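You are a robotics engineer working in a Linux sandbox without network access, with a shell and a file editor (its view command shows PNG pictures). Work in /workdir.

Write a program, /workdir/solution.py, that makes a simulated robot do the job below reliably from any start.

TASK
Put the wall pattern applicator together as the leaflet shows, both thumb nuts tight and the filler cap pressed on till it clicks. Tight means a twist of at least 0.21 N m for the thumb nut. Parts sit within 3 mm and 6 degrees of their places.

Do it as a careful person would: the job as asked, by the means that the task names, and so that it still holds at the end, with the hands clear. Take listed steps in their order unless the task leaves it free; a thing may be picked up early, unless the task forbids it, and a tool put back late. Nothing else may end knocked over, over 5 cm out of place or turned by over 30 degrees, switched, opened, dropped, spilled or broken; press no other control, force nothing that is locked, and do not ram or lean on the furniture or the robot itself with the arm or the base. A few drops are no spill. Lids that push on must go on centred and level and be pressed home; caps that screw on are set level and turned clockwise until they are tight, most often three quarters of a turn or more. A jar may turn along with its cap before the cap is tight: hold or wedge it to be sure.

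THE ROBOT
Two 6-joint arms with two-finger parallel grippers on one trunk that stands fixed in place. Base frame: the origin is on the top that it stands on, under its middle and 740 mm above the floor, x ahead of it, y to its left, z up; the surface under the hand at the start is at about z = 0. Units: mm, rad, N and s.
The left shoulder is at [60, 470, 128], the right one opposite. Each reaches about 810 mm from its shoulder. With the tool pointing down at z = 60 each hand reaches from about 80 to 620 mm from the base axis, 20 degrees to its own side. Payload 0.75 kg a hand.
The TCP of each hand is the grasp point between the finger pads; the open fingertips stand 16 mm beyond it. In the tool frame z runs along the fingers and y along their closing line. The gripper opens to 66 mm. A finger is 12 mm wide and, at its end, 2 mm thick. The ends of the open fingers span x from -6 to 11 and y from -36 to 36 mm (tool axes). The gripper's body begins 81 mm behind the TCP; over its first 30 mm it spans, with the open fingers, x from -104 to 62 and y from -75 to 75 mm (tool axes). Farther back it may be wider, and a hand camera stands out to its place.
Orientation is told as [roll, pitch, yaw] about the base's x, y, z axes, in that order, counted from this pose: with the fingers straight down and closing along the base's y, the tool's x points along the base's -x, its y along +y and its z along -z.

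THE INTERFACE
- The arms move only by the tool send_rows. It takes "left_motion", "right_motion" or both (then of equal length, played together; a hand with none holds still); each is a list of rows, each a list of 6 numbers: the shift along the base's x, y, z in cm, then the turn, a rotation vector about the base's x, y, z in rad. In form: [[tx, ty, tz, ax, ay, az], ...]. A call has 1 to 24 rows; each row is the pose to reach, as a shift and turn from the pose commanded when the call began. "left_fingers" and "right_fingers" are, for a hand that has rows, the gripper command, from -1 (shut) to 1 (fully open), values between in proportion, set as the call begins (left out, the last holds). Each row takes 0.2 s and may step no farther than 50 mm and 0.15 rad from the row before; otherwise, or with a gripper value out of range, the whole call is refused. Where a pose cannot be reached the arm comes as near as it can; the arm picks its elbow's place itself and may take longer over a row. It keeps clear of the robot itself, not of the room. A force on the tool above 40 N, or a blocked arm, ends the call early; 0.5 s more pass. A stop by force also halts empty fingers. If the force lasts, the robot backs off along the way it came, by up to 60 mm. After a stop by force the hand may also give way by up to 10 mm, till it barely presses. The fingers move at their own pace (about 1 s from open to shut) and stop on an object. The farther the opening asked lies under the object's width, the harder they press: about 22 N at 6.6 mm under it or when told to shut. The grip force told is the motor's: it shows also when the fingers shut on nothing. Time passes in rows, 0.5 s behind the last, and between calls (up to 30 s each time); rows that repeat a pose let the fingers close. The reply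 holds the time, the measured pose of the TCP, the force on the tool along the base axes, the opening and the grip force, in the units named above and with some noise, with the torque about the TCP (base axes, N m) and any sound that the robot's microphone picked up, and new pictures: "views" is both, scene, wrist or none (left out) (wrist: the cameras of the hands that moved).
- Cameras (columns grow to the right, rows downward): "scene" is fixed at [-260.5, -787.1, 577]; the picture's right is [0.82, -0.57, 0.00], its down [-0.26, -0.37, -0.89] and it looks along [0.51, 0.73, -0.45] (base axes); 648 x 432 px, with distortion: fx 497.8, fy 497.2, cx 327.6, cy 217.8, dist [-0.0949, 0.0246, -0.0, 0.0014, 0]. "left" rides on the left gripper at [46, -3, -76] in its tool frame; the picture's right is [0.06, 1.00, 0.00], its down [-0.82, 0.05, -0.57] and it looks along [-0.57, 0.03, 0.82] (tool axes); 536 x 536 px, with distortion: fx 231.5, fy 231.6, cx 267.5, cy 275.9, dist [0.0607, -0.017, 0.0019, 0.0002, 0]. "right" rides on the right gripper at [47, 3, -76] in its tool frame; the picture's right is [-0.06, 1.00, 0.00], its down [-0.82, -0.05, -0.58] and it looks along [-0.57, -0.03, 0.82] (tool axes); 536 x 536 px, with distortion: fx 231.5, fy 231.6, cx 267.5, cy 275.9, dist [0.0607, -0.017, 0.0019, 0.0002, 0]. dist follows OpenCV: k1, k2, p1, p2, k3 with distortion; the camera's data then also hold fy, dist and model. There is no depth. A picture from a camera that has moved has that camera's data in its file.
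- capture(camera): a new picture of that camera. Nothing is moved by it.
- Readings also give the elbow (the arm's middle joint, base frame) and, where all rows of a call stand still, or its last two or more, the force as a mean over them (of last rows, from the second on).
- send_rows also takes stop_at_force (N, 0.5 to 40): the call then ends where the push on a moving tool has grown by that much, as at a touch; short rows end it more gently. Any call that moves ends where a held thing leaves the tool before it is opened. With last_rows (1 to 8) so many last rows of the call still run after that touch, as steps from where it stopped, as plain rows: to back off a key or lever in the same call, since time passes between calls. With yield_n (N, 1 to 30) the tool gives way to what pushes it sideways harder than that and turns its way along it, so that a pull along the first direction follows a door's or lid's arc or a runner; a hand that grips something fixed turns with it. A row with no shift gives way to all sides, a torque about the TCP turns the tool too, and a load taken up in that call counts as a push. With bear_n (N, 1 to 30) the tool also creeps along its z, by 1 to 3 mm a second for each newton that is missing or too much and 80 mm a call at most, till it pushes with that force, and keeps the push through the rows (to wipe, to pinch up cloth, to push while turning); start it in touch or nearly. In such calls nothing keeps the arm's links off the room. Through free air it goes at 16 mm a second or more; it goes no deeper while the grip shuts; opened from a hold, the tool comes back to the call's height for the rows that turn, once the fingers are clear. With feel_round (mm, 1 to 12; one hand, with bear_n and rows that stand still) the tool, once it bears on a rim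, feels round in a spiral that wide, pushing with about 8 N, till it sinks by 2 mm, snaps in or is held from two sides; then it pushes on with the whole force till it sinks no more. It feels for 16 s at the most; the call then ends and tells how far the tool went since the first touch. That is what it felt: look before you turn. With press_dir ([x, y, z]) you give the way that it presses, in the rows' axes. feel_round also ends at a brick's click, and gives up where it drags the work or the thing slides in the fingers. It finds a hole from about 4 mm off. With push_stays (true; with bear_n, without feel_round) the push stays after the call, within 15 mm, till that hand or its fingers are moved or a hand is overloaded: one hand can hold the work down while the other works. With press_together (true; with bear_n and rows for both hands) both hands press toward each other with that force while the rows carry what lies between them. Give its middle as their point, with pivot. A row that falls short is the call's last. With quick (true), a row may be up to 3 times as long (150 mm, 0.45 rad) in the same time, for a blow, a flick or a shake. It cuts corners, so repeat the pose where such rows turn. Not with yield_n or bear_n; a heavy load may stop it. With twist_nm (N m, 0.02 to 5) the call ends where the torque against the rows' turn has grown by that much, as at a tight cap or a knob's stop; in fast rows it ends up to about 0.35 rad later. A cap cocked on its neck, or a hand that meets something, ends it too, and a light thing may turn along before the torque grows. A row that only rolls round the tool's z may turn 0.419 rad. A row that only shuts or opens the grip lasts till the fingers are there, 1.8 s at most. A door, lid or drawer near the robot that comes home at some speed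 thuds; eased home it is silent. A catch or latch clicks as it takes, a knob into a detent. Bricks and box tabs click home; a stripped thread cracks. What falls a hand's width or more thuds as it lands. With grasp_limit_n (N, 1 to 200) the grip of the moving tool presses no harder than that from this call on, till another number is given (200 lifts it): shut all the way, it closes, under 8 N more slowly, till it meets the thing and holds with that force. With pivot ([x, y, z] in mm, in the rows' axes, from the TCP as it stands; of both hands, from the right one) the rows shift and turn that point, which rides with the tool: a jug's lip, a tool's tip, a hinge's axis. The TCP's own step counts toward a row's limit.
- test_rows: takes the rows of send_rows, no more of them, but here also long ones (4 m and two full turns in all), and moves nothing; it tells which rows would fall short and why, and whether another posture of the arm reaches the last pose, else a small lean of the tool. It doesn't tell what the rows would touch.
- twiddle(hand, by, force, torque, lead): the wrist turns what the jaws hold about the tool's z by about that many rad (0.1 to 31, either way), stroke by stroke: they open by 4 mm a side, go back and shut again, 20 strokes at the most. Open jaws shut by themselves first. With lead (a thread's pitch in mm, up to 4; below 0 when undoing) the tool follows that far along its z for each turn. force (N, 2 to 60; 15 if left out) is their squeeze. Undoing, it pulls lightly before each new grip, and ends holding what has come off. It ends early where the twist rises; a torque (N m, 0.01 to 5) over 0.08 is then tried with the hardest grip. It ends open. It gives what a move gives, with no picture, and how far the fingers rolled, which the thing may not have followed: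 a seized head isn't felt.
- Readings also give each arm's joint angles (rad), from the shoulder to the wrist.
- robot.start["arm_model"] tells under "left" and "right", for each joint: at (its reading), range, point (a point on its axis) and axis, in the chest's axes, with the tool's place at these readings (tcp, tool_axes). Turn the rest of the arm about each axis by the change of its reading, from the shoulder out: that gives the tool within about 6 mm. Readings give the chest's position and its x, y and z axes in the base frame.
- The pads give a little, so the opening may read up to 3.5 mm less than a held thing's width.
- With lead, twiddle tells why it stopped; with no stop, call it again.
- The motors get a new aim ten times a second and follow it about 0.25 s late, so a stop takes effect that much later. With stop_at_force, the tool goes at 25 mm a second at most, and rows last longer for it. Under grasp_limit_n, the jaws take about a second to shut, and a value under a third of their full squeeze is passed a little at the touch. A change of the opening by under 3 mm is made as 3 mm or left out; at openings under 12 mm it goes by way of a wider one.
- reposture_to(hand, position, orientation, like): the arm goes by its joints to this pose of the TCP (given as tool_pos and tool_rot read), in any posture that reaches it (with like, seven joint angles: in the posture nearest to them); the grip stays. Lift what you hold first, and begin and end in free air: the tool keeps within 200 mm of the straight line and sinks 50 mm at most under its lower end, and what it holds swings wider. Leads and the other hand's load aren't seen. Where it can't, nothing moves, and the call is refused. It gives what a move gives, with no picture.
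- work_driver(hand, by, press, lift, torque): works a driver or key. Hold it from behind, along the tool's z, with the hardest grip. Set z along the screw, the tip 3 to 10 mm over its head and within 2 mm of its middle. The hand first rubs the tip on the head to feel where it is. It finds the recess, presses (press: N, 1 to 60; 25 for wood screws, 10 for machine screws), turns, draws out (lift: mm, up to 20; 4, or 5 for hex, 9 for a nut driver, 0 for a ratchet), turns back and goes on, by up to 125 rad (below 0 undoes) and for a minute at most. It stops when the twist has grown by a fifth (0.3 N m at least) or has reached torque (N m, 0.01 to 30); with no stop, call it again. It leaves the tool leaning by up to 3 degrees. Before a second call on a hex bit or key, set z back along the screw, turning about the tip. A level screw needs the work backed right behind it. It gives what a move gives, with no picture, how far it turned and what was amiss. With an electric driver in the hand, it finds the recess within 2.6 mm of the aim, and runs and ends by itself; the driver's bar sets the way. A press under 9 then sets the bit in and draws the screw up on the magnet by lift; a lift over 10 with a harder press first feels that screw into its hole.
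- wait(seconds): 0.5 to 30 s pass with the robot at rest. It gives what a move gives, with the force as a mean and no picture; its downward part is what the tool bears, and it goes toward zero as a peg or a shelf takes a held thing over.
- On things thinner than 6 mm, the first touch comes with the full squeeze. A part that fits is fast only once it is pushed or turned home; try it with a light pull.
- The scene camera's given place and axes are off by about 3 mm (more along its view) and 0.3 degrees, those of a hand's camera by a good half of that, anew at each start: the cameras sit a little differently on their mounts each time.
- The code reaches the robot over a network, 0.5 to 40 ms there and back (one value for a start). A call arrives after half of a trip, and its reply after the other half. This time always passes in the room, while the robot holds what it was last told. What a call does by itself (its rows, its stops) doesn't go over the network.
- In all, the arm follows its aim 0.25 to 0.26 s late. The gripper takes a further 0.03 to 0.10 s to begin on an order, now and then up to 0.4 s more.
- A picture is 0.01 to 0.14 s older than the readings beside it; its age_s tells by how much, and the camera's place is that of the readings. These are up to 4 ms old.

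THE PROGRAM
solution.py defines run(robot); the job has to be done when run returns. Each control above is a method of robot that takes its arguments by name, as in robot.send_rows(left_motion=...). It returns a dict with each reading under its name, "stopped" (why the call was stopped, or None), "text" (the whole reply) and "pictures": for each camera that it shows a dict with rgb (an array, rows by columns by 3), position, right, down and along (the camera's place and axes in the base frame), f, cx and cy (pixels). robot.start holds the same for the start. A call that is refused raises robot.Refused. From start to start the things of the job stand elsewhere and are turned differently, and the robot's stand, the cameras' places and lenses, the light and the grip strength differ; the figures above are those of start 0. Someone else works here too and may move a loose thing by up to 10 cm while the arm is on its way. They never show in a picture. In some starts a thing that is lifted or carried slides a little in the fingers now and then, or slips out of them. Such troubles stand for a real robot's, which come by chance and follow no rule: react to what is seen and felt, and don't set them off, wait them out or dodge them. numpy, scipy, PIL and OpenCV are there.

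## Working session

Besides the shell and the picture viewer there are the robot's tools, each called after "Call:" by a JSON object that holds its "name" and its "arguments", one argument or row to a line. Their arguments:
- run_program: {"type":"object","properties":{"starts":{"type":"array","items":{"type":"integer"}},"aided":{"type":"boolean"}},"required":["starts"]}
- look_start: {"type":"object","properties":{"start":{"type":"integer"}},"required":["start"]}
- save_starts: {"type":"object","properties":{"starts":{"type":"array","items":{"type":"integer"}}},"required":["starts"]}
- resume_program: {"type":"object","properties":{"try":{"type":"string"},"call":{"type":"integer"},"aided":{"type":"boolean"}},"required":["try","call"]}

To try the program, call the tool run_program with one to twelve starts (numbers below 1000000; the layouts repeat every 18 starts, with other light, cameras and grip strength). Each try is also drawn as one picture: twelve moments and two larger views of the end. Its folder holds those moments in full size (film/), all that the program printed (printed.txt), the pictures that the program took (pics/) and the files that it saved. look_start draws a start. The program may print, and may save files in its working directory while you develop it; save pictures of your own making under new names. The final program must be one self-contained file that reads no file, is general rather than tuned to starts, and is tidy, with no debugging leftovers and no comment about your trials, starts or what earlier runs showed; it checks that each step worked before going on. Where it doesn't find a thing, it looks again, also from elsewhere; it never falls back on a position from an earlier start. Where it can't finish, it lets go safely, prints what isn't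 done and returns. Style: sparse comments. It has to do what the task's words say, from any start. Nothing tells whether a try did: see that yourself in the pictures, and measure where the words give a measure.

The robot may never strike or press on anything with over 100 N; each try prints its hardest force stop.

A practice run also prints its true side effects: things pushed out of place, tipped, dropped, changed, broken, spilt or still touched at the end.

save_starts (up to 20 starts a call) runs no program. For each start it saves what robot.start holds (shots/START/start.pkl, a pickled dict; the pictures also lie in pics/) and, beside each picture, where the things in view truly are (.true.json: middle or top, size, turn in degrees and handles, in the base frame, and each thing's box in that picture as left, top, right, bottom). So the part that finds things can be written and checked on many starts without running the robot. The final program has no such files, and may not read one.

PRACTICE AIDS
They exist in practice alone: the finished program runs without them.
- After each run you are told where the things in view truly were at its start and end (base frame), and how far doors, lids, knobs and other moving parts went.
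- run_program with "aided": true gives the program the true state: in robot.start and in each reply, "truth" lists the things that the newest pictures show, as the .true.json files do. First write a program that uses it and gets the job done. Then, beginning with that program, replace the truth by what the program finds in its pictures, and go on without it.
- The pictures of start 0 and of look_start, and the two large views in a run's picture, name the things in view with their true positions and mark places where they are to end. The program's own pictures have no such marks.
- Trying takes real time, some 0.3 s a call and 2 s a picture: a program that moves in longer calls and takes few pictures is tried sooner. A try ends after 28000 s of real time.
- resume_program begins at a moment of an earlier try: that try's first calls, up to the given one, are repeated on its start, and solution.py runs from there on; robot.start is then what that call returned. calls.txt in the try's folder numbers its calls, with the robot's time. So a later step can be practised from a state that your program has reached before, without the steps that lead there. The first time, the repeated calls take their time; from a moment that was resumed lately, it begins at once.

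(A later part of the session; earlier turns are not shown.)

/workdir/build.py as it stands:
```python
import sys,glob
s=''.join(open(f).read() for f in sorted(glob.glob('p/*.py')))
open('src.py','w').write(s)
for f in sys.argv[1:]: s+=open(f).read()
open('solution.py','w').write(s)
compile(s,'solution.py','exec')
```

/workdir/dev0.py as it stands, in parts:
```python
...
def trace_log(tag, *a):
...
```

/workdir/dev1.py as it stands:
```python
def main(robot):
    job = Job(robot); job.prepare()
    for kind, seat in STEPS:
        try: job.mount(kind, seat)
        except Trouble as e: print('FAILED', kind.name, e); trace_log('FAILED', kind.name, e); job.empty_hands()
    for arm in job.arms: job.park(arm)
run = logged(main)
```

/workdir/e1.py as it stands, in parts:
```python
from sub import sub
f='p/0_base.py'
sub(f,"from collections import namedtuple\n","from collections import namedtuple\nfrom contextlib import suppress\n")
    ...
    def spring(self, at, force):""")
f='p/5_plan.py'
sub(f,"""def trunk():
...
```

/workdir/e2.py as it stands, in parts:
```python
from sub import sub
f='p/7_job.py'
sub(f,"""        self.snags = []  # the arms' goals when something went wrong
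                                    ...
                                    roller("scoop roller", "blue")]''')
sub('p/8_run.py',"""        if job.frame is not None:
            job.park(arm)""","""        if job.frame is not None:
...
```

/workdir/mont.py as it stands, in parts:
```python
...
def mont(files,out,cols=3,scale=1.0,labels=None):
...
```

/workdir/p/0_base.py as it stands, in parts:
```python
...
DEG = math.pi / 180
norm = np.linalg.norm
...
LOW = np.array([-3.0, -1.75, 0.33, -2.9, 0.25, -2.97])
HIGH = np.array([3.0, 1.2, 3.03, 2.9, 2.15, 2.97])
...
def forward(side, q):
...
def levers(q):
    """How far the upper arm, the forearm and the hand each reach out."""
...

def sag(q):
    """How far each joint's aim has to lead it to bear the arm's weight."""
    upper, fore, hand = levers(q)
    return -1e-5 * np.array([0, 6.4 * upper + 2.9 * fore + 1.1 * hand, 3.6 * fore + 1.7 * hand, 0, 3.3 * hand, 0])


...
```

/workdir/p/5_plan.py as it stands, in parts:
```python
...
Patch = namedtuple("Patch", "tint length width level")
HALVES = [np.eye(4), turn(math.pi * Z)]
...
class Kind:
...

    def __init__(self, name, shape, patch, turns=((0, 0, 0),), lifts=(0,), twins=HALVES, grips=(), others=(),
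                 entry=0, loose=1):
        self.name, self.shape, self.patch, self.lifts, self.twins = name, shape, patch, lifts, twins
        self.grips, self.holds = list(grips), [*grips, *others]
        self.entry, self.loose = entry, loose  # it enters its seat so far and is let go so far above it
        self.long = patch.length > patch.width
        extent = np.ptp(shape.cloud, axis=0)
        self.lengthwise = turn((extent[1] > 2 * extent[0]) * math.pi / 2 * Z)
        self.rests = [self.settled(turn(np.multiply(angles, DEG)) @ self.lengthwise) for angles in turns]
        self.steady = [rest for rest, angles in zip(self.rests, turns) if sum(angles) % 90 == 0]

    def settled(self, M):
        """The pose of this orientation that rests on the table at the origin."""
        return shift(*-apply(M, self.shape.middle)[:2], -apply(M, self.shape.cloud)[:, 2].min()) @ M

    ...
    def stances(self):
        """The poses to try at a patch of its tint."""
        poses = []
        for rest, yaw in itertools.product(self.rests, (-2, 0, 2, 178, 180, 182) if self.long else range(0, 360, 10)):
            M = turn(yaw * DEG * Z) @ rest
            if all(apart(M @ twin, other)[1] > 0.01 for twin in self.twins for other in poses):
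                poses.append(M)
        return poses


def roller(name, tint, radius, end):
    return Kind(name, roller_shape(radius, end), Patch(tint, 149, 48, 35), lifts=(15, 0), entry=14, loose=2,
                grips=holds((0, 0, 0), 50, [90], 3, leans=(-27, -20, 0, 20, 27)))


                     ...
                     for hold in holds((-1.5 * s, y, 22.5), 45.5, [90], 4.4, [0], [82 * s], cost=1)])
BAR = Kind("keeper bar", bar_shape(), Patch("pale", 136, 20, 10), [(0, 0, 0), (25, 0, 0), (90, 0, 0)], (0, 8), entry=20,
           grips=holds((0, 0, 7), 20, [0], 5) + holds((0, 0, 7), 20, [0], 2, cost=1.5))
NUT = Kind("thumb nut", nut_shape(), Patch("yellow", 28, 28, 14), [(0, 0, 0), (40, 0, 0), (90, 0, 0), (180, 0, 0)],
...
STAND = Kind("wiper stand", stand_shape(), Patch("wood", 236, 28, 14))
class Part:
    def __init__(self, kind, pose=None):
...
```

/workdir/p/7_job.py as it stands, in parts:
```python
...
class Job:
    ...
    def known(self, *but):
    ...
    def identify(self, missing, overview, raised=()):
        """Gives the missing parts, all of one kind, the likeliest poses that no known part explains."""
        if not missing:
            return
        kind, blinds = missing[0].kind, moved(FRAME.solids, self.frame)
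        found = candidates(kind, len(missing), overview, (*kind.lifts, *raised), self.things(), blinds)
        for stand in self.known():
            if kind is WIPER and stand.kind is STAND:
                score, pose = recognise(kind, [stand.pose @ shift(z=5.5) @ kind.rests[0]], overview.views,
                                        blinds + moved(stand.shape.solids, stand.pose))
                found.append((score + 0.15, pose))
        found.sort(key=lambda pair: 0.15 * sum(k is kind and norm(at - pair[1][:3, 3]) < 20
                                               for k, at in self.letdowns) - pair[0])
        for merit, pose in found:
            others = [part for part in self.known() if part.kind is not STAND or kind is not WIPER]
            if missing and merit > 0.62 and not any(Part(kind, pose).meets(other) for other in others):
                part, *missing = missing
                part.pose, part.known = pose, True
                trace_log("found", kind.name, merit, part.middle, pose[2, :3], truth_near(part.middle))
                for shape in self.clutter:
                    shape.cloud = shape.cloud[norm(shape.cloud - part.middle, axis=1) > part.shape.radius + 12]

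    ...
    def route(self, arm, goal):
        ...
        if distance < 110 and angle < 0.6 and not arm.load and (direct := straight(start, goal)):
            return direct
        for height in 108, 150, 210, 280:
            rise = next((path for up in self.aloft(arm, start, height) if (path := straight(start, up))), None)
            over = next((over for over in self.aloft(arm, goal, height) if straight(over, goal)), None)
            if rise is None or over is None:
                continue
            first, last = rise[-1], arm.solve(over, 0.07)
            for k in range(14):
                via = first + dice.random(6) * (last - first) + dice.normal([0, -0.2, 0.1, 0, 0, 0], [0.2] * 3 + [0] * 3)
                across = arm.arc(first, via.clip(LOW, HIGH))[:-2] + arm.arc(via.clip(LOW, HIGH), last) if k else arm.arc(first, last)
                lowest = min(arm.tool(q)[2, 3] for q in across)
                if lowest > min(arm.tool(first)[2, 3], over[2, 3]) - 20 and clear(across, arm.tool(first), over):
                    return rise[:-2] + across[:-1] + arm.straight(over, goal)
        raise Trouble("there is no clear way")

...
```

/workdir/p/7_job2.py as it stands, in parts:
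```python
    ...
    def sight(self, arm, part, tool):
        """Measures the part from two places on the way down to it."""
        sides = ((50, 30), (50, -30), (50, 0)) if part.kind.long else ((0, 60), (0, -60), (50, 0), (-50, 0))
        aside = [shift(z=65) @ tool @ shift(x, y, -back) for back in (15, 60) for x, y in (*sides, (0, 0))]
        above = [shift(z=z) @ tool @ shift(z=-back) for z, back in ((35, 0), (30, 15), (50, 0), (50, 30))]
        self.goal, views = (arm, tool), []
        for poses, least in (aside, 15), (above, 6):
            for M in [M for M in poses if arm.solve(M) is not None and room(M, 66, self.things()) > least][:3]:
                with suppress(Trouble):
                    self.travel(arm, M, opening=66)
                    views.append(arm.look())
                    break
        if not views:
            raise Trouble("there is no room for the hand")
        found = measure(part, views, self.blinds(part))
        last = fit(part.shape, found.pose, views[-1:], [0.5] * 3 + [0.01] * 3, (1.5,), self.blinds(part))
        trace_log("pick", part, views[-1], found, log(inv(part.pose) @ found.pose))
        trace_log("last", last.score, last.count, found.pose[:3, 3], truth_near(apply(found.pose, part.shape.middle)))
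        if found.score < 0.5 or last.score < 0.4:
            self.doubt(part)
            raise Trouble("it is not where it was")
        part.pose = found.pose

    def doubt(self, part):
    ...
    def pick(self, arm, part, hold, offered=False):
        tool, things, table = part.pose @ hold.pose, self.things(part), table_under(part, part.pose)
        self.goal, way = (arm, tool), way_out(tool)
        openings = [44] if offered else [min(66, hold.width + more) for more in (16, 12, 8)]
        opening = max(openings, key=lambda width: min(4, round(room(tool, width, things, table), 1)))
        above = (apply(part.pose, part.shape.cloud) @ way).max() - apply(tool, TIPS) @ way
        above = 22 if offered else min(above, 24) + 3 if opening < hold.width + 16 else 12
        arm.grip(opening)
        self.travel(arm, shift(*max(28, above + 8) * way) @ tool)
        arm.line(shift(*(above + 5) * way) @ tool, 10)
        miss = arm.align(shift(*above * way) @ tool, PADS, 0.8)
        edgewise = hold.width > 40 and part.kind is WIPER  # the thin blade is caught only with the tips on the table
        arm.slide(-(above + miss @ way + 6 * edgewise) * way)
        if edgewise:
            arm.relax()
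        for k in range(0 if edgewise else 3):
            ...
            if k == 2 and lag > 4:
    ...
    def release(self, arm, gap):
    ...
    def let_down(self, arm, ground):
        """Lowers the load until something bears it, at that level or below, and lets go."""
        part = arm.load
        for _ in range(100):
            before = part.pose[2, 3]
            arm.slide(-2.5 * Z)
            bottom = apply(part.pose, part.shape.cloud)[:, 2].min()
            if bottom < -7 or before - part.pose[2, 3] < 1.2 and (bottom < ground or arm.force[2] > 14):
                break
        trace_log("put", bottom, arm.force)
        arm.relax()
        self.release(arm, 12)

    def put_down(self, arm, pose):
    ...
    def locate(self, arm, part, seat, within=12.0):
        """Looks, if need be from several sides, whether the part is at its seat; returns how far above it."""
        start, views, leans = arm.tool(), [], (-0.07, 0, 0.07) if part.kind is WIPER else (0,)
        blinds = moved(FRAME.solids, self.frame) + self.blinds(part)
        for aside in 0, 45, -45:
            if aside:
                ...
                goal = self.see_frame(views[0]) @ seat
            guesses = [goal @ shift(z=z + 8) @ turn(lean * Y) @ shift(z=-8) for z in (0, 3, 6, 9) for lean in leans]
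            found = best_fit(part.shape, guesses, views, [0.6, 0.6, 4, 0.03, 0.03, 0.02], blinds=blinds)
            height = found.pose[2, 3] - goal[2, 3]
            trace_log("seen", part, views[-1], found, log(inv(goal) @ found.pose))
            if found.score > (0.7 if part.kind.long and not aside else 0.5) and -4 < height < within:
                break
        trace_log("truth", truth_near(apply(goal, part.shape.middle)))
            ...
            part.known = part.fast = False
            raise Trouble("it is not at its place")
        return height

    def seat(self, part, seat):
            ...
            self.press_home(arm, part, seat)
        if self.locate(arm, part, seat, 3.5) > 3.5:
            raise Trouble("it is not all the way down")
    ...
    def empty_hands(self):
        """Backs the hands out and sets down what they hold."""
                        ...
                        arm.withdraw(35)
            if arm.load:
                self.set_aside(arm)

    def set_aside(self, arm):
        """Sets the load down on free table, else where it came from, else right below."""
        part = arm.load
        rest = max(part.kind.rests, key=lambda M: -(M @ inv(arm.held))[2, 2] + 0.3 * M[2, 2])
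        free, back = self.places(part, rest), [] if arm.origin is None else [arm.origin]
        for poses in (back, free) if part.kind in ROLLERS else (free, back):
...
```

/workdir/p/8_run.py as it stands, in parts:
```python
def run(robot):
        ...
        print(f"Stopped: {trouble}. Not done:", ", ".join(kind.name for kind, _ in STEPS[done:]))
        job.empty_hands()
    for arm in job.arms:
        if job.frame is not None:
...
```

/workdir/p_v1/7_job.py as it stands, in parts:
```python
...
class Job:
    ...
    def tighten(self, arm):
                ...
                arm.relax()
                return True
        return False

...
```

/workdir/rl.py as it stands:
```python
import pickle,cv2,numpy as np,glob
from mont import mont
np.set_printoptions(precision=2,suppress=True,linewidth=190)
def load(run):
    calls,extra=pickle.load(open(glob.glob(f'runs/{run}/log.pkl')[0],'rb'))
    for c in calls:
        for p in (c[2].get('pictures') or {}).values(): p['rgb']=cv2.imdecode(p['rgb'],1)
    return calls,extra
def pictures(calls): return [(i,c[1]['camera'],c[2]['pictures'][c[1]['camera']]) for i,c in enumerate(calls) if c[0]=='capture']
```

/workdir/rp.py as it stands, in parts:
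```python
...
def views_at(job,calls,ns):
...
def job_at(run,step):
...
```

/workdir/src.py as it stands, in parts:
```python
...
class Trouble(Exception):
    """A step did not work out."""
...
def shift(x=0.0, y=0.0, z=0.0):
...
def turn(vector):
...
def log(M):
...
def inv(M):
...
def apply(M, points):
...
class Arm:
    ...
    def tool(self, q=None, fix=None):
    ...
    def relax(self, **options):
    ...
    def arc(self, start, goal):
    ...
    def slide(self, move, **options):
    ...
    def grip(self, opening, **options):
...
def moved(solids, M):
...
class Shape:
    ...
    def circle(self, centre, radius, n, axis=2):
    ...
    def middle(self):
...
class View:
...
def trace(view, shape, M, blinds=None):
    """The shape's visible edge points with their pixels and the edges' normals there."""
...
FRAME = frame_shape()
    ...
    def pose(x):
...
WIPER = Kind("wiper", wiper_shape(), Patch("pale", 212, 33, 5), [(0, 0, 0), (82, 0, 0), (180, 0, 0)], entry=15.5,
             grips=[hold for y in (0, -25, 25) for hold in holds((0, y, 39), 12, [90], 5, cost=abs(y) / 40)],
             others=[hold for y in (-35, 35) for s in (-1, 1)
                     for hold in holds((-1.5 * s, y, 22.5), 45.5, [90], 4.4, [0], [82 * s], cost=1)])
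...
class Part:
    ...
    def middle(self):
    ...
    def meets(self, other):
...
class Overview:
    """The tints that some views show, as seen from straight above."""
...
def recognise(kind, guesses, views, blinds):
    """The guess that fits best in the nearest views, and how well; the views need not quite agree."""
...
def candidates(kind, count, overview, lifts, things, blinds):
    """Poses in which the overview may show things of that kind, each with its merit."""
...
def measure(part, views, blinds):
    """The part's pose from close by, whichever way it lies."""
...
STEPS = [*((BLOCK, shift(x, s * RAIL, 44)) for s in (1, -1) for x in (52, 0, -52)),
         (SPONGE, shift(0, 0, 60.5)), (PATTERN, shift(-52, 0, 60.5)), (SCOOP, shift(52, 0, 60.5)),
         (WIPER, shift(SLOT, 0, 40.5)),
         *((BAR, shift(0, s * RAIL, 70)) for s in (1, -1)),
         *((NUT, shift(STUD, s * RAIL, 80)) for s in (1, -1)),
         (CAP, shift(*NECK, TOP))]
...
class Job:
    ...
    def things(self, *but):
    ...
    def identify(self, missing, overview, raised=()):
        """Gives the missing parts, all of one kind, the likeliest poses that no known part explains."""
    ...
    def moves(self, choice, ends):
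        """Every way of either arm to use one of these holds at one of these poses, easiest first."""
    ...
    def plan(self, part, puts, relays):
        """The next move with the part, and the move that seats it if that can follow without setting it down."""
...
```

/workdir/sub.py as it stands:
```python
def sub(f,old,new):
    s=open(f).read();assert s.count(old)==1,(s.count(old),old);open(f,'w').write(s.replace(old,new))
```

View /workdir/v/a.png

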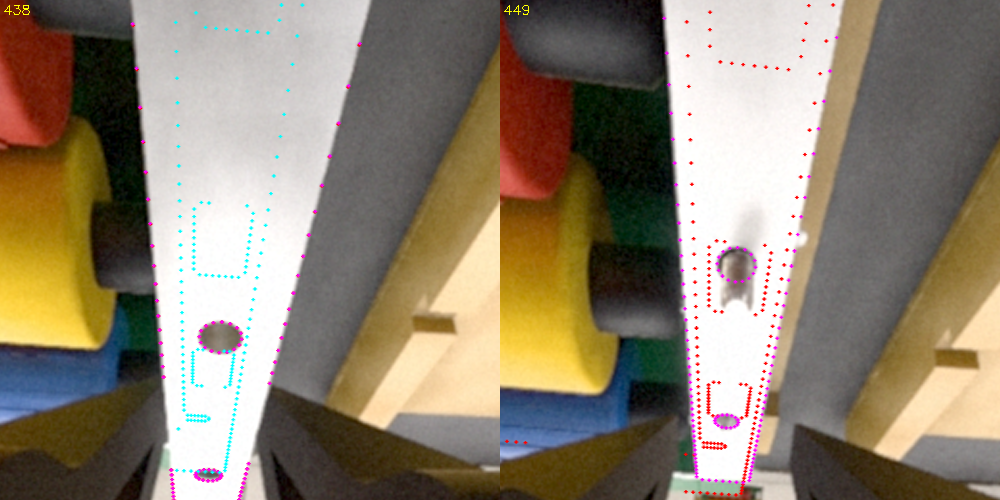

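```bash
cd /workdir && python3 - <<'E'
from sub import sub
sub('p/7_job2.py','''        """Looks, if need be from several sides, whether the part is at its seat; returns how far above it."""
        start, views, leans = arm.tool(), [], (-0.07, 0, 0.07) if part.kind is WIPER else (0,)
        blinds = moved(FRAME.solids, self.frame) + self.blinds(part)
''','''        """Looks, if need be from several sides, at a part in its seat; tells whether it is down within so many mm."""
        start, views, cloud = arm.tool(), [], part.shape.cloud
        blinds = moved(FRAME.solids, self.frame) + self.blinds(part)
        tip = 0.07 * Y * (part.kind is WIPER) + 0.05 * X * (part.kind in ROLLERS)
''')
sub('p/7_job2.py','''            guesses = [goal @ shift(z=z + 8) @ turn(lean * Y) @ shift(z=-8) for z in (0, 3, 6, 9) for lean in leans]
''','''            guesses = [goal @ shift(z=z + 8) @ turn(k * tip) @ shift(z=-8)
                       for z in (0, 3, 6, 9) for k in ((0, -1, 1) if tip.any() else (0,))]
''')
sub('p/7_job2.py','''            height = found.pose[2, 3] - goal[2, 3]
            trace_log("seen", part, views[-1], found, log(inv(goal) @ found.pose))
            if found.score > (0.7 if part.kind.long and not aside else 0.5) and -4 < height < within:
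''','''            height = (apply(found.pose, cloud) - apply(goal, cloud))[:, 2].max()
            trace_log("seen", part, views[-1], found, log(inv(goal) @ found.pose))
            if found.score > (0.7 if part.kind is WIPER and not aside else 0.5) and -4 < height < within:
''')
sub('p/7_job2.py','''            raise Trouble("it is not at its place")
        return height
''','''            raise Trouble("it is not at its place")
        return height < within
''')
sub('p/7_job2.py','''        if self.locate(arm, part, seat, 3.5) > 3.5:''','''        if not self.locate(arm, part, seat, 6 if part.kind.long else 3.5):''')
E
awk '/STEP 8 /,/STEP 9 /' runs/027_start207/log.txt | cut -c1-200 | head -70
```

```text
293 STEP 8 scoop roller t 594.80
293 plan scoop roller True left [-0.45 -0.45 -0.77] 0.91 [312.34 -71.05  60.5 ] [0. 0. 1.]
297 pick scoop roller score 0.60/174 [  1.58 -12.71   3.36   0.26   0.     1.34]
297 last 0.80 59 [207.06 236.07  43.3 ] scoop roller [210.0, 225.0, 40.0] yaw -90.0 tilt 9
297 plan scoop roller True left [-0.45 -0.45 -0.77] 0.91 [312.34 -71.05  60.5 ] [0. 0. 1.]
305 gripped 49.00 32.40 [ 0.61 -0.06  1.41  0.    0.    0.  ] [ 0.8 -0.3  4. ]
308 slide? scoop roller score 0.84/63 [ 0.02  0.06 -1.46  0.   -0.42 -0.11]
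308 load scoop roller score 0.84/63 [ 0.02  0.06 -1.46  0.   -0.42 -0.11]
308 frame  score 0.88/40 [-0.28  0.06 -0.41  0.1   0.14  0.18]
314 aligned [-0.01 -0.35  0.58] [-0.2   0.02  0.06]
315 entered [ 0.39  1.44 13.72  0.41  0.18 -0.22] [1.4 0.1 4.2]
316 entered [ 0.28  1.67 11.83  0.66  0.35 -0.45] [2.3 0.  3.9]
322 aligned [0.05 0.49 0.66] [0.12 0.37 0.01]
323 entered [-0.2   0.48 12.96  0.56  0.7  -0.04] [ 1.5 -0.7  0.8]
324 entered [-0.42  0.83 12.47  0.84  0.77 -0.04] [ 1.3 -0.5  1.5]
327 aligned [ 0.5  -0.18  0.89] [-0.09  0.05  0.06]
328 entered [-0.49  0.92 12.23  0.37  0.12 -0.3 ] [0.6 1.  2.8]
329 entered [-0.62  1.77 11.23  0.68  0.3  -0.36] [0.6 1.  3.7]
330 felt [-1.93  7.56 -0.59  0.82 -0.23  0.34] [-0.5 -0.4 -2. ] ['the left tool went since the first touch: [1.4, -5.8, -11.9]', 'stopped in row 2 (left hand): it sank and bears again, or is held from
330 entered [-1.93  7.56 -0.59  0.82 -0.23  0.34] [-0.5 -0.4 -2. ]
331 sunk [-0.75  6.52 -0.55  0.71 -0.48  0.07] [-2.6  3.3 -2. ]
332 rubbed [ 1.61  5.29 -0.44  1.16  0.49 -0.14] [-1.2 -1.8 -1.1]
336 frame  score 0.91/69 [0.01 0.08 0.78 0.1  0.02 0.12]
336 seen scoop roller score 0.75/56 [-0.59  0.05 11.8   1.65 -0.01  0.3 ]
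338 seen scoop roller score 0.34/137 [ 1.14 -0.09  3.24 -0.09  0.    0.06]
340 seen scoop roller score 0.25/199 [ 1.82  0.03 -0.15 -0.07  0.    0.06]
340 truth scoop roller [313.0, -86.0, 54.0] yaw -87.0 tilt 17
340 TROUBLE scoop roller it is not at its place
391 TROUBLE scoop roller it is nowhere to be seen
429 TROUBLE scoop roller it is nowhere to be seen
467 TROUBLE scoop roller it is nowhere to be seen
505 TROUBLE scoop roller it is nowhere to be seen
543 TROUBLE scoop roller it is nowhere to be seen
581 TROUBLE scoop roller it is nowhere to be seen
619 TROUBLE scoop roller it is nowhere to be seen
619 FAILED scoop roller it is nowhere to be seen
619 STEP 9 wiper t 1162.30
```

```bash
cd /workdir && cat > th.py <<'E'
"""truth history: th.py run name"""
from rl import *
import sys
calls,_=load(sys.argv[1]);last={}
for n,c in enumerate(calls):
    for t in c[2].get('truth',[]):
        if sys.argv[2] in t['name']:
            k=(tuple(t['centre']),t['yaw'],t['tilt'])
            if k not in last: print(n,c[0],t['name'],*k)
            last[k]=1
E
python3 th.py 027_start207 scoop | head; python3 th.py 027_start207 pattern | head -5
```

```text
0 start scoop roller (210.0, 225.0, 40.0) -90.0 9
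306 send_rows scoop roller (222.0, 226.0, 61.0) -90.0 9
307 send_rows scoop roller (315.0, -81.0, 84.0) -90.0 9
309 send_rows scoop roller (319.0, -81.0, 79.0) -90.0 9
310 send_rows scoop roller (323.0, -81.0, 80.0) -90.0 8
311 send_rows scoop roller (316.0, -82.0, 76.0) -90.0 9
312 send_rows scoop roller (317.0, -81.0, 75.0) -90.0 9
313 send_rows scoop roller (317.0, -81.0, 78.0) -90.0 9
314 send_rows scoop roller (317.0, -82.0, 76.0) -90.0 9
315 send_rows scoop roller (317.0, -83.0, 73.0) -89.0 9
0 start pattern roller (301.0, 225.0, 40.0) -90.0 9
276 send_rows pattern roller (299.0, 225.0, 40.0) -90.0 10
277 send_rows pattern roller (290.0, 225.0, 61.0) -91.0 9
278 send_rows pattern roller (210.0, -70.0, 87.0) -92.0 9
280 send_rows pattern roller (214.0, -70.0, 81.0) -90.0 8
```

```bash
cd /workdir && grep -nE "STEP|TROUBLE|FAILED|CRASH" runs/027_start214/log.txt | head -20; awk '$1>=236 && $1<=262' runs/027_start214/log.txt | cut -c1-200; python3 - <<'E'
from rl import *
import numpy as np
np.set_printoptions(precision=2,suppress=True,linewidth=150)
calls,_=load('027_start214')
for n in range(244,258):
    c=calls[n]
    if c[0]=='send_rows':
        s='left' if 'left_motion' in c[1] else 'right'
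        print(n,s,len(c[1][s+'_motion']),c[2][s+'_tool_pos'],c[2][s+'_joint angles'],c[2]['stopped'])
E
cat mock.py
```

```text
17:71 STEP 0 bearing block t 130.40
31:95 STEP 1 bearing block t 206.90
45:124 STEP 2 bearing block t 264.90
59:152 STEP 3 bearing block t 321.90
75:180 STEP 4 bearing block t 375.00
99:235 STEP 5 bearing block t 492.60
105:251 TROUBLE bearing block the arm fell short
106:321 TROUBLE bearing block row 1 steps farther than a row can; nothing moved
107:321 TROUBLE bearing block row 1 steps farther than a row can; nothing moved
108:321 TROUBLE bearing block row 1 steps farther than a row can; nothing moved
109:321 TROUBLE bearing block row 1 steps farther than a row can; nothing moved
110:321 TROUBLE bearing block row 1 steps farther than a row can; nothing moved
111:321 TROUBLE bearing block row 1 steps farther than a row can; nothing moved
112:321 TROUBLE bearing block row 1 steps farther than a row can; nothing moved
113:321 FAILED bearing block row 1 steps farther than a row can; nothing moved
114:321 STEP 6 sponge roller t 645.50
116:321 TROUBLE sponge roller there is no room for the hand
118:321 TROUBLE sponge roller there is no room for the hand
120:321 TROUBLE sponge roller there is no room for the hand
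122:321 TROUBLE sponge roller there is no room for the hand
241 pick bearing block score 0.82/291 [ 0.01  0.06  1.3  -0.12 -0.2   0.07]
241 last 0.83 131 [ 31.71 -77.92   1.33] bearing block [29.0, -75.0, 13.0] yaw 68.0 tilt 0
241 plan bearing block False right [-0.18 -0.   -0.98] 0.43 [120. 100.   0.] [0. 0. 1.]
248 gripped 13.20 33.00 [-0.13  1.96  0.66 -0.   -0.    0.  ] [-0.5 -0.2  3.4]
251 TROUBLE bearing block the arm fell short
244 right 4 [36.9, -84.8, 41.9] [1.539, 0.243, 0.0, 1.916, 0.213, 0.97, -1.323] None
245 right 10 [34.2, -86.2, 41.9] [1.55, 0.237, 0.0, 1.923, 0.209, 0.963, -1.311] None
246 right 10 [34.5, -85.8, 37.0] [1.55, 0.248, 0.0, 1.927, 0.209, 0.949, -1.314] None
247 right 7 [34.8, -86.6, 26.0] [1.548, 0.267, 0.0, 1.943, 0.215, 0.915, -1.325] None
248 right 1 [34.2, -87.2, 25.3] [1.548, 0.271, 0.0, 1.943, 0.22, 0.918, -1.33] None
249 right 5 [36.5, -87.4, 49.2] [1.543, 0.225, 0.0, 1.915, 0.204, 0.991, -1.307] None
250 right 24 [58.4, -363.4, 677.9] [1.419, -0.572, 0.0, 0.644, 0.089, 1.67, -0.895] None
251 right 24 [74.6, -283.4, 661.4] [1.693, -0.372, 0.0, 0.545, -0.19, 1.724, -0.728] None
252 right 1 [74.5, -283.5, 661.5] [1.686, -0.372, 0.0, 0.543, -0.183, 1.724, -0.728] None
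253 right 24 [403.0, -303.0, 535.6] [3.058, -1.25, 0.0, 1.096, -1.682, 1.759, 0.593] None
254 right 24 [405.9, -302.3, 533.6] [3.058, -1.269, 0.0, 1.098, -1.656, 1.742, 0.597] None
255 right 24 [405.4, -300.9, 536.6] [3.058, -1.274, 0.0, 1.089, -1.625, 1.719, 0.595] None
256 right 4 [405.2, -300.8, 535.1] [3.058, -1.281, 0.0, 1.098, -1.623, 1.719, 0.599] None
257 right 4 [403.8, -300.5, 533.8] [3.058, -1.288, 0.0, 1.11, -1.618, 1.719, 0.604] None
"""ideal robot: python3 mock.py <layout start> [-v]"""
from rp import *
import sys,glob
class Mock:
    class Refused(Exception): pass
    def __init__(s,last):
        s.start=dict(last);s.r=dict(last);s.calls=[('start',{},s.r)];s.rows=0;s.worst={};s.r['stopped']=None;s.r['t']=0;s.tag=''
    def bind(s,job): s.job=job;s.cmd={a.side:a.command.copy() for a in job.arms};s.nut=0
    def send_rows(s,**kw):
        side='left' if 'left_motion' in kw else 'right';rows=kw[side+'_motion'];arm=[a for a in s.job.arms if a.side==side][0]
        assert 1<=len(rows)<=24,len(rows)
        r=s.r=dict(s.r);r['text']='';r['stopped']=None;c0=prev=s.cmd[side];q=arm.q
        for row in rows:
            M=placed(turn(row[3:])@c0,c0[:3,3]+10*np.array(row[:3]));d,a=apart(prev,M)
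            pure=d<1e-6 and norm(log(inv(prev)@M)[3:5])<1e-2
            if d>50 or a>(.419 if pure else .15): raise s.Refused('row too long %.1f %.3f'%(d,a))
            prev=M;aim=inverse(side,M)
            if aim is None: r['text']='out of reach';prev=forward(side,q+sag(q));break
            aim[5]+=2*math.pi*round((q[5]-aim[5])/2/math.pi)
            e=aim-q-sag(q);q=q+np.sign(e)*np.maximum(abs(e)-friction(q),0)
            things=[t for t in s.job.things(arm.load,s.part)]+[(OTHER_HAND,o.tool()) for o in s.job.arms if o is not arm]
            if s.check:
                g=room(arm.tool(q),r[side+'_gripper_width'],things);k=s.tag
                if g<s.worst.get(k,(1,))[0]: s.worst[k]=(round(g,1),side,arm.tool(q)[:3,3].round(),sys._getframe(4).f_code.co_name,sys._getframe(5).f_code.co_name)
        if 'twist_nm' in kw:
            s.nut+=1
            if s.nut%3==0: r['stopped']='the torque grew'
        s.cmd[side]=prev if not r['stopped'] else forward(side,q+sag(q));s.rows+=len(rows);r['t']+=.2*len(rows)+.5
        M=forward(side,q);r[side+'_tool_pos']=M[:3,3];r[side+'_tool_rot']=Rotation.from_matrix((M@inv(DOWN))[:3,:3]).as_euler('xyz');r[side+'_joint angles']=np.insert(q,2,0)
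        if side+'_fingers' in kw:
            w=(kw[side+'_fingers']+1)*33
            if w==0 and sys._getframe(2).f_code.co_name=='grip': w=s.width-1
            r[side+'_gripper_width']=w
        s.calls.append(('send_rows',kw,r));return r
class FV:
    def __init__(s,arm): s.tool=arm.tool()
Arm.look=lambda arm:FV(arm)
src.measure=lambda part,views,blinds:Fit(part.pose,1,100,None)
src.best_fit=lambda shape,guesses,*a,**k:Fit(guesses[len(guesses)//2],1,100,None)
Job.see_load=lambda *a:None
Job.see_frame=lambda job,v:job.frame
def locate(job,arm,part,seat,within=0): part.pose=job.frame@seat;return 0
Job.locate=locate
Arm.tighten=lambda *a:True
_sp=Arm.spring
def spring(arm,*a): arm.clicks+=1;return _sp(arm,*a)
Arm.spring=spring
src.fit=lambda shape,M,*a,**k:Fit(M,1,100,None)
_pick=Job.pick
def pick(job,arm,part,hold,**k): arm.robot.width=hold.width;arm.robot.part=part;return _pick(job,arm,part,hold,**k)
Job.pick=pick
def seek(job,part): print(*src.TXT[-6:],sep='\n');raise SystemExit('seek')
Job.seek=seek
def setup(n,check=True):
    S,last=pickle.load(open(glob.glob(f'v/stock_*{n}.pkl')[0],'rb'));r=Mock(last);job=restore(r,S);r.bind(job);src.TAP[0]=r;r.part=None;r.check=check;src.TXT.clear();return r,job
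if __name__=='__main__':
    n=sys.argv[1];r,job=setup(n);t0=time.time();out=[]
    for k,(kind,seat) in enumerate(STEPS):
        r.tag=k;m=len(src.TXT);t=time.time()
        try: job.mount(kind,seat)
        except Trouble as e: out.append(f'\n  FAIL {k} {kind.name} {e}');continue
        L=src.TXT[m:];P=[l.split() for l in L if ' plan ' in l]
        out.append('%d:%s%s'%(k,''.join(('L' if 'left' in p else 'R') if 'True' in p else ('l' if 'left' in p else 'r') for p in P),'(%ds)'%(time.time()-t) if time.time()-t>8 else ''))
        out+=['\n  '+l+'\n' for l in L if 'TROUBLE' in l][:2]
    print(n,'sim %ds cpu %ds'%(r.r['t'],time.time()-t0),*out,{k:v for k,v in r.worst.items() if v[0]<0 and v[3] not in ('put_down','let_down') and k not in (9,14) and v[0]<-1})
    if '-v' in sys.argv: print('\n'.join(l for l in src.TXT if ' plan ' in l or 'STEP' in l or 'TROU' in l))
```

```bash
cd /workdir && python3 - <<'E'
from sub import sub
sub('p/0_base.py','''def sag(q):''','''def ordinary(side, q):
    """Whether the hand hangs low and the joints keep away from where the robot would pick another posture."""
    tool = forward(side, q)
    return tool[2, 2] < -0.45 and tool[2, 3] < 420 and q[2] > 0.5 and levers(q)[:2].sum() > 90


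def sag(q):''')
sub('p/7_job.py','''            for k in range(14):
                via = first + dice.random(6) * (last - first) + dice.normal([0, -0.2, 0.1, 0, 0, 0], [0.2] * 3 + [0] * 3)
                across = arm.arc(first, via.clip(LOW, HIGH))[:-2] + arm.arc(via.clip(LOW, HIGH), last) if k else arm.arc(first, last)
                lowest''','''            vias = first + dice.random((40, 6)) * (last - first)
            vias[:, :3] += dice.normal([0, -0.2, 0.1], 0.2, (40, 3))
            vias = sorted((via for via in vias.clip(LOW, HIGH) if ordinary(arm.side, via)),
                          key=lambda via: norm(via - first) + norm(via - last))
            for via in None, *vias:
                across = arm.arc(first, last) if via is None else arm.arc(first, via)[:-2] + arm.arc(via, last)
                lowest''')
# E
sub('p/7_job2.py','''        for _ in range(100):
            before = part.pose[2, 3]
            arm.slide(-2.5 * Z)
            bottom = apply(part.pose, part.shape.cloud)[:, 2].min()
            if bottom < -7 or before - part.pose[2, 3] < 1.2 and (bottom < ground or arm.force[2] > 14):
                break
        trace_log("put", bottom, arm.force)
        arm.relax()
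        self.release(arm, 12)
''','''        for _ in range(160):
            before = part.pose[2, 3]
            arm.slide(-2.5 * Z)
            bottom = apply(part.pose, part.shape.cloud)[:, 2].min()
            if bottom < -7 or before - part.pose[2, 3] < 1.2 and (bottom < ground or arm.force[2] > 14):
                trace_log("put", bottom, arm.force)
                arm.relax()
                return self.release(arm, 12)
        raise Trouble("nothing bears it")
''')
sub('p/7_job2.py','''        if arm.load:
            with suppress(Trouble):
                self.let_down(arm, 4)
            with suppress(Trouble):
                if arm.load:
                    self.release(arm, 12)
            part.known = False
''','''        if arm.load:
            part.known = False
            with suppress(Trouble):
                self.let_down(arm, 4)
        if arm.load:
            raise Trouble("there is nowhere to set it down")
''')
sub('p/8_run.py','''        job.empty_hands()
''','''        with suppress(Trouble):
            job.empty_hands()
''')
# G
sub('p/7_job2.py','''            arm.grip(opening)
            raise Trouble("the grip missed")''','''            arm.grip(opening)
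            self.doubt(part)
            raise Trouble("the grip missed")''')
sub('p/7_job.py','''        for stand in self.known():
            if kind is WIPER and stand.kind is STAND:
''','''        found += [recognise(kind, [part.pose], overview.views, blinds) for part in missing if part.pose is not None]
        for stand in self.known() if kind is WIPER else []:
            if stand.kind is STAND and (missing[0].pose is None or norm(missing[0].middle - stand.middle) < 90):
''')
sub('p/5_plan.py','''    def __init__(self, name, shape, patch, turns=((0, 0, 0),), lifts=(0,), twins=HALVES, grips=(), others=(),
                 entry=0, loose=1):''','''    def __init__(self, name, shape, patch, turns=((0, 0, 0),), propped=(), lifts=(0,), twins=HALVES, grips=(),
                 others=(), entry=0, loose=1):''')
sub('p/5_plan.py','''        self.rests = [self.settled(turn(np.multiply(angles, DEG)) @ self.lengthwise) for angles in turns]
''','''        self.rests, self.propped = [self.settled(angles) for angles in turns], [self.settled(a) for a in propped]
''')
sub('p/5_plan.py','''    def settled(self, M):
        """The pose of this orientation that rests on the table at the origin."""
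''','''    def settled(self, angles):
        """The pose, turned by so many degrees, that rests on the table at the origin."""
        M = turn(np.multiply(angles, DEG)) @ self.lengthwise
''')
sub('p/5_plan.py','''        poses = []
        for rest, yaw in itertools.product(self.rests, (-2, 0, 2, 178, 180, 182) if self.long else range(0, 360, 10)):''','''        poses, yaws = [], (-2, 0, 2, 178, 180, 182) if self.long else range(0, 360, 10)
        for rest, yaw in itertools.product(self.rests + self.propped, yaws):''')
sub('p/5_plan.py','''Patch(tint, 149, 48, 35), lifts=(15, 0), entry=14, loose=2,
                grips=''','''Patch(tint, 149, 48, 35), propped=[(0, 7, 0), (0, 14, 0)],
                lifts=(15, 0), entry=14, loose=2, grips=''')
sub('p/5_plan.py','''[(0, 0, 0), (25, 0, 0), (90, 0, 0)], (0, 8), entry=20,
           grips=''','''[(0, 0, 0), (90, 0, 0)], [(25, 0, 0)], (0, 8),
           entry=20, grips=''')
sub('mock.py','return 0\nJob.locate','return True\nJob.locate')
E
python3 build.py dev0.py dev1.py; grep -n "rests\|steady" p/*.py; cat t1.py
```

```text
p/5_plan.py:31:        self.rests, self.propped = [self.settled(angles) for angles in turns], [self.settled(a) for a in propped]
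p/5_plan.py:32:        self.steady = [rest for rest, angles in zip(self.rests, turns) if sum(angles) % 90 == 0]
p/5_plan.py:35:        """The pose, turned by so many degrees, that rests on the table at the origin."""
p/5_plan.py:43:        for rest, yaw in itertools.product(self.rests + self.propped, yaws):
p/7_job.py:101:                score, pose = recognise(kind, [stand.pose @ shift(z=5.5) @ kind.rests[0]], overview.views,
p/7_job.py:274:        for level, rest in enumerate(kind.steady):
p/7_job.py:280:                and any(usable(hold, other) for other in kind.steady if other[2, 2] > rest[2, 2] + 0.5)][:12]
p/7_job2.py:215:        """Moves the load to and fro along its length, so that an end that rests on the frame drops in."""
p/7_job2.py:378:        rest = max(part.kind.rests, key=lambda M: -(M @ inv(arm.held))[2, 2] + 0.3 * M[2, 2])
# offline: stock-taking on the survey runs -> v/stock_<run>.pkl
from rp import *
import sys
run=sys.argv[1];calls,_=load(run);r=src.TAP[0]=Replay(calls);job=Job(r);t=time.time();job.prepare()
pickle.dump((snapshot(job),calls[-1][2]),open(f'v/stock_{run}.pkl','wb'))
bad=[l for l in src.TXT if 'None' in l and 'stand' not in l]
print(run[-3:],'%ds'%(time.time()-t),'unknown',[p.kind.name for p in job.parts if not p.known],bad,[l[9:50] for l in src.TXT if 'found wiper 0' in l or 'found wiper 1' in l],sum(len(c.cloud) for c in job.clutter),[(p.kind.name,p.pose[2,2].round(1)) for p in job.parts if p.known and p.pose[2,2]<.95])
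```

```bash
cd /workdir && cat > m22.py <<'E'
from rp import *
run='027_start207'
job,calls,LOG=job_at(run,8);part=job.parts[8]
ns=[n for n in range(341,392) if calls[n][0]=='capture'];print(ns)
V=views_at(job,calls,ns)
part.pose=[l for l in LOG if l[0]==340][-1][-1];part.known=False
t=time.time()
job.identify([part],Overview(V[:3],part.middle[:2],(240,240)),(20,45,60,85));print(src.TXT,time.time()-t)
if part.known:
    f=measure(part,views_at(job,calls,[338,340]),job.blinds(part));print(f.score,f.count,f.pose);part.pose=f.pose
    puts = job.moves(part.kind.grips, [job.frame @ STEPS[8][1] @ twin for twin in part.kind.twins])
    for job.daring in 0,2,4:
        m,p=job.plan(part,puts,0);print(job.daring,m and (m.cost,m.arm.side,(part.pose@m.hold.pose)[2],m is p))
E
python3 m22.py 2>&1 | tail -20
```

```text
[346, 348, 351, 355, 357, 359, 361, 363, 365, 367, 369, 371, 374, 376, 378, 380, 382, 384, 386, 388, 390]
[] 3.596005916595459
```

```bash
cd /workdir && ls v/stock_* | head -30; python3 -c "
import cache;print(cache.RUNS)"
```

```text
v/stock_022_start100.pkl
v/stock_022_start101.pkl
v/stock_022_start102.pkl
v/stock_022_start103.pkl
v/stock_022_start104.pkl
v/stock_022_start105.pkl
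v/stock_022_start106.pkl
v/stock_022_start107.pkl
v/stock_022_start108.pkl
v/stock_023_start109.pkl
v/stock_023_start110.pkl
v/stock_023_start111.pkl
v/stock_023_start112.pkl
v/stock_023_start113.pkl
v/stock_023_start114.pkl
v/stock_023_start115.pkl
v/stock_023_start116.pkl
v/stock_023_start117.pkl
['022_start100', '022_start101', '022_start102', '022_start103', '022_start104', '022_start105', '022_start106', '022_start107', '022_start108', '023_start109', '023_start110', '023_start111', '023_start112', '023_start113', '023_start114', '023_start115', '023_start116', '023_start117']
```

```bash
cd /workdir && cat >> m22.py <<'E'
ov=Overview(V[:3],part.middle[:2],(240,240));blinds=moved(FRAME.solids,job.frame)
F=candidates(part.kind,1,ov,(15,0,20,45,60,85),job.things(),blinds)
F.sort(key=lambda f:-f[0])
for m,M in F[:6]: print('%.2f'%m,M[:3,3],M[2,:3],[p.kind.name for p in job.known() if Part(part.kind,M).meets(p)])
ims=[]
for v in V[:3]:
    im=cv2.resize((255*(v.rgb[:,:,::-1]/255)**.7).astype('u1'),None,fx=1.2,fy=1.2)
    for p in trace(v,part.shape,F[0][1],blinds)[1]: cv2.circle(im,tuple((p*1.2).round().astype(int)),1,(0,0,255),-1)
    ims.append(im[:420])
mont(ims,'v/a.png',2)
E
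python3 m22.py 2>&1 | tail -20
```

```text
[346, 348, 351, 355, 357, 359, 361, 363, 365, 367, 369, 371, 374, 376, 378, 380, 382, 384, 386, 388, 390]
[] 3.4690146446228027
0.56 [308.63 -87.32  56.82] [-0.    0.25  0.97] []
0.39 [ 311.22 -113.01   70.56] [0. 0. 1.] []
0.37 [311.21 -87.23  61.83] [0.   0.24 0.97] []
0.36 [ 335.65 -119.46  118.84] [-0.    0.11  0.99] []
0.34 [308.76 -82.94  70.56] [0. 0. 1.] []
0.32 [ 314.84 -100.8    93.88] [-0.    0.12  0.99] []
```

View /workdir/v/a.png

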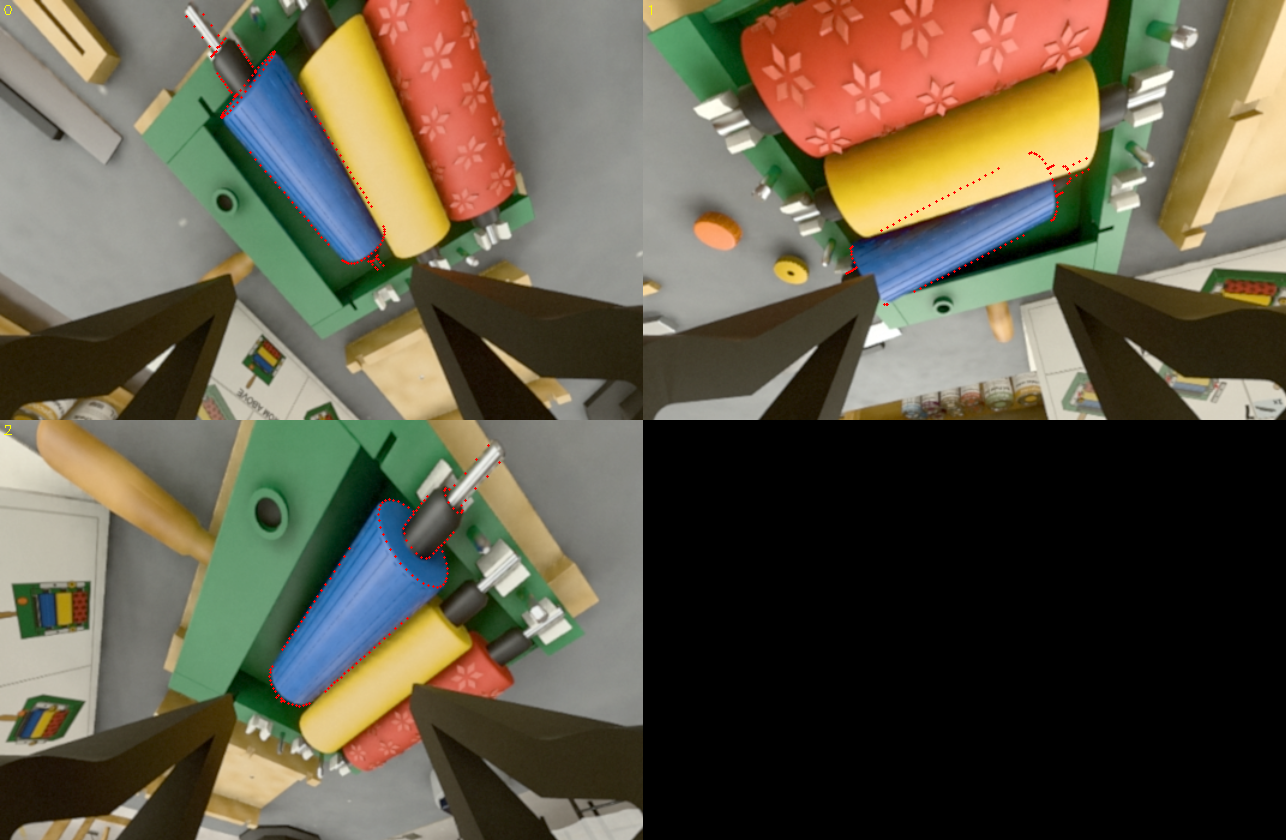

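```bash
cd /workdir && python3 - <<'E'
from sub import sub
sub('p/7_job.py','''        kind, blinds = missing[0].kind, moved(FRAME.solids, self.frame)
''','''        kind, loose = missing[0].kind, [part for part in self.parts if not part.seated]
        blinds = moved(FRAME.solids, self.frame) + self.blinds(*loose)
''')
sub('p/7_job.py','''            if missing and merit > 0.62 and not any(Part(kind, pose).meets(other) for other in others):''','''            if missing and merit > 0.62 - 0.03 * self.daring and not any(map(Part(kind, pose).meets, others)):''')
E
python3 build.py dev0.py dev1.py; python3 m22.py 2>&1 | tail -20 | cut -c1-200
```

```text
[346, 348, 351, 355, 357, 359, 361, 363, 365, 367, 369, 371, 374, 376, 378, 380, 382, 384, 386, 388, 390]
['0 found scoop roller 0.63 [308.63 -87.31  56.81] [-0.    0.25  0.97] None'] 4.041467189788818
0.5979381443298969 194 [[ -1.     0.05  -0.01 308.11]
 [ -0.05  -0.97   0.25 -87.26]
 [ -0.     0.25   0.97  54.79]
 [  0.     0.     0.     1.  ]]
0 None
2 None
4 None
0.30 [455.55 144.24 110.63] [ 0. -0.  1.] []
0.30 [320.87 -18.93  56.89] [0.   0.24 0.97] ['scoop roller']
0.27 [329.15 -91.55 126.88] [0.   0.24 0.97] []
0.26 [267.31 -98.29 118.91] [0.   0.13 0.99] []
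0.25 [ 289.47 -183.86   86.85] [-0.    0.24  0.97] ['sponge roller', 'scoop roller']
0.25 [317.15  -3.77  61.87] [-0.    0.24  0.97] ['scoop roller']
```

```bash
cd /workdir; python3 -c "
import cache;print('\n'.join(cache.RUNS))" | OMP_NUM_THREADS=1 xargs -P2 -n1 python3 t1.py 2>&1 | cut -c1-220 | tail -20
```

```text
100 40s unknown [] [] ['wiper 0.95 [ 463.3  -210.05   28.01] [ 0.'] 3598 []
101 40s unknown [] [] ['wiper 0.92 [ 409.17 -163.38   27.99] [-0.'] 8275 []
102 43s unknown [] [] ['wiper 0.87 [ 468.01 -207.85   28.01] [0.0'] 4527 []
103 43s unknown [] [] ['wiper 0.75 [ 393.83 -184.45    4.61] [0.9'] 5523 [('wiper', np.float64(0.1))]
104 42s unknown [] [] ['wiper 0.89 [ 461.27 -214.71   28.01] [ 0.'] 3723 [('keeper bar', np.float64(0.9))]
105 42s unknown [] [] ['wiper 0.83 [ 467.64 -209.79   27.98] [0. '] 4295 []
107 42s unknown [] [] ['wiper 0.80 [ 452.   -316.19   27.97] [ 0.'] 4534 []
106 42s unknown [] [] ['wiper 0.93 [ 231.49 -301.77    4.69] [0.9'] 6789 [('wiper', np.float64(0.1))]
108 41s unknown [] [] ['wiper 0.80 [ 456.99 -214.43   28.01] [ 0.'] 4229 []
109 42s unknown [] [] ['wiper 0.89 [ 556.92 -286.45    4.52] [ 0.'] 4090 [('wiper', np.float64(0.1))]
110 42s unknown [] [] ['wiper 0.88 [ 460.54 -314.97   28.04] [ 0.'] 6185 []
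111 41s unknown [] [] ['wiper 1.02 [518.19 -95.25   4.72] [0.99 0'] 7454 [('wiper', np.float64(0.1))]
113 39s unknown [] [] ['wiper 0.85 [ 459.96 -211.88   27.98] [0. '] 5090 [('keeper bar', np.float64(0.9))]
112 40s unknown [] [] ['wiper 0.87 [ 454.32 -210.22   28.  ] [ 0.'] 5514 []
115 39s unknown [] [] ['wiper 0.83 [ 358.57 -209.01    4.64] [ 0.'] 8316 [('wiper', np.float64(0.1))]
114 40s unknown [] [] ['wiper 0.89 [ 573.93 -170.73    4.66] [ 0.'] 10158 [('wiper', np.float64(0.1))]
116 42s unknown [] [] ['wiper 0.91 [ 563.93 -284.91    4.49] [0.9'] 3424 [('wiper', np.float64(0.1))]
117 42s unknown [] [] ['wiper 0.98 [ 471.29 -314.99    4.71] [ 0.'] 8374 [('wiper', np.float64(0.1))]
```

```bash
cd /workdir && seq 100 117 | OMP_NUM_THREADS=1 xargs -P2 -n1 python3 mock.py 2>&1 | cut -c1-260 | tail -40
```

```text
100 sim 850s cpu 22s 0:LL 1:rrLL 2:rrLL 3:RR 4:RR 5:RR 6:LL 7:LL 8:LL 9:RR 10:LL 11:RR 12:rrLL 13:rrRR 14:RR {}
101 sim 871s cpu 22s 0:rrLL 1:rrLL 2:LL 3:rrLL 4:RR 5:RR 6:LL 7:LL 8:LL 9:RR 10:rrLL 11:RR 12:LL 13:RR 14:LL {}
103 sim 865s cpu 23s 0:LL 1:LL 2:rrLL 3:RR 4:RR 5:RR 6:LL 7:LL 8:LL 9:rr 10:rrLL 11:RR 12:rrLL 13:rrRR 14:RR {}
102 sim 871s cpu 24s 0:LL 1:rrLL 2:rrLL 3:RR 4:RR 5:rrLL 6:LL 7:LL 8:LL 9:RR 10:rrLL 11:RR 12:rrLL 13:RR 14:RR {2: (np.float64(-2.3), 'right', array([83.,  4., 45.]), 'pick', 'pick')}
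104 sim 840s cpu 20s 0:LL 1:rrLL 2:rrLL 3:RR 4:RR 5:RR 6:LL 7:LL 8:LL 9:RR 10:rrLL 11:RR 12:rrLL 13:RR 14:RR {}
105 sim 832s cpu 21s 0:LL 1:rrLL 2:rrLL 3:RR 4:rrRR 5:RR 6:LL 7:LL 8:LL 9:RR 10:rrLL 11:RR 12:LL 13:RR 14:RR {}
107 sim 799s cpu 19s 0:LL 1:rrLL 2:rrLL 3:RR 4:RR 5:RR 6:LL 7:LL 8:LL 9:RR 10:RR 11:RR 12:rrLL 13:RR 14:RR {}
106 sim 945s cpu 28s 0:LL 1:LL 2:LL 3:LL 4:rrLL 5:rrLL 6:LL 7:LL 8:LL 9:rr 10:rrLL 11:RR 12:LL 13:rrLL 14:llLL {}
108 sim 850s cpu 19s 0:rrLL 1:rrLL 2:rrLL 3:RR 4:RR 5:RR 6:LL 7:LL 8:LL 9:RR 10:LL 11:RR 12:LL 13:rrRR 14:RR {}
109 sim 876s cpu 24s 0:LL 1:rrLL 2:rrLL 3:RR 4:RR 5:RR 6:LL 7:LL 8:LL 9:rr 10:rrLL 11:RR 12:rrLL 13:RR 14:RR {11: (np.float64(-1.7), 'right', array([ 195., -403.,   44.]), 'pick', 'pick')}
110 sim 746s cpu 17s 0:LL 1:LL 2:rrLL 3:RR 4:RR 5:RR 6:LL 7:LL 8:LL 9:RR 10:RR 11:RR 12:rrLL 13:RR 14:RR {}
112 sim 785s cpu 17s 0:LL 1:LL 2:rrLL 3:RR 4:RR 5:RR 6:LL 7:LL 8:LL 9:RR 10:rrLL 11:RR 12:rrLL 13:RR 14:RR {}
111 sim 901s cpu 25s 0:rrLL 1:rrLL 2:rrLL 3:RR 4:RR 5:rrRR 6:LL 7:LL 8:LL 9:rr 10:LL 11:RR 12:LL 13:RR 14:RR {5: (np.float64(-2.7), 'right', array([ 136., -362.,   46.]), 'pick', 'pick')}
113 sim 809s cpu 20s 0:rrLL 1:LL 2:rrLL 3:RR 4:RR 5:RR 6:LL 7:LL 8:LL 9:RR 10:LL 11:RR 12:rrLL 13:RR 14:LL {11: (np.float64(-2.5), 'right', array([ 340., -335.,   19.]), 'pick', 'pick')}
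114 sim 887s cpu 27s 0:rrLL 1:rrLL 2:rrLL 3:RR 4:RR 5:RR 6:LL 7:LL 8:LL 9:rr 10:LL 11:RR 12:rrLL 13:RR 14:RR {}
115 sim 780s cpu 25s 0:LL 1:LL 2:LL 3:RR 4:RR 5:rrLL 6:LL 7:LL 8:LL 9:rr(8s) 10:LL 11:RR 12:rrLL 13:RR 14:LL {}
116 sim 872s cpu 25s 0:rrLL 1:rrLL 2:rrLL 3:RR 4:RR 5:RR 6:LL 7:LL 8:LL 9:rr 10:LL 11:RR 12:rrLL 13:RR 14:RR {}
117 sim 721s cpu 19s 0:LL 1:llLL 2:RR 3:RR 4:RR 5:RR 6:LL 7:LL 8:LL 9:rr 10:RR 11:RR 12:RR 13:RR 14:RR {}
```

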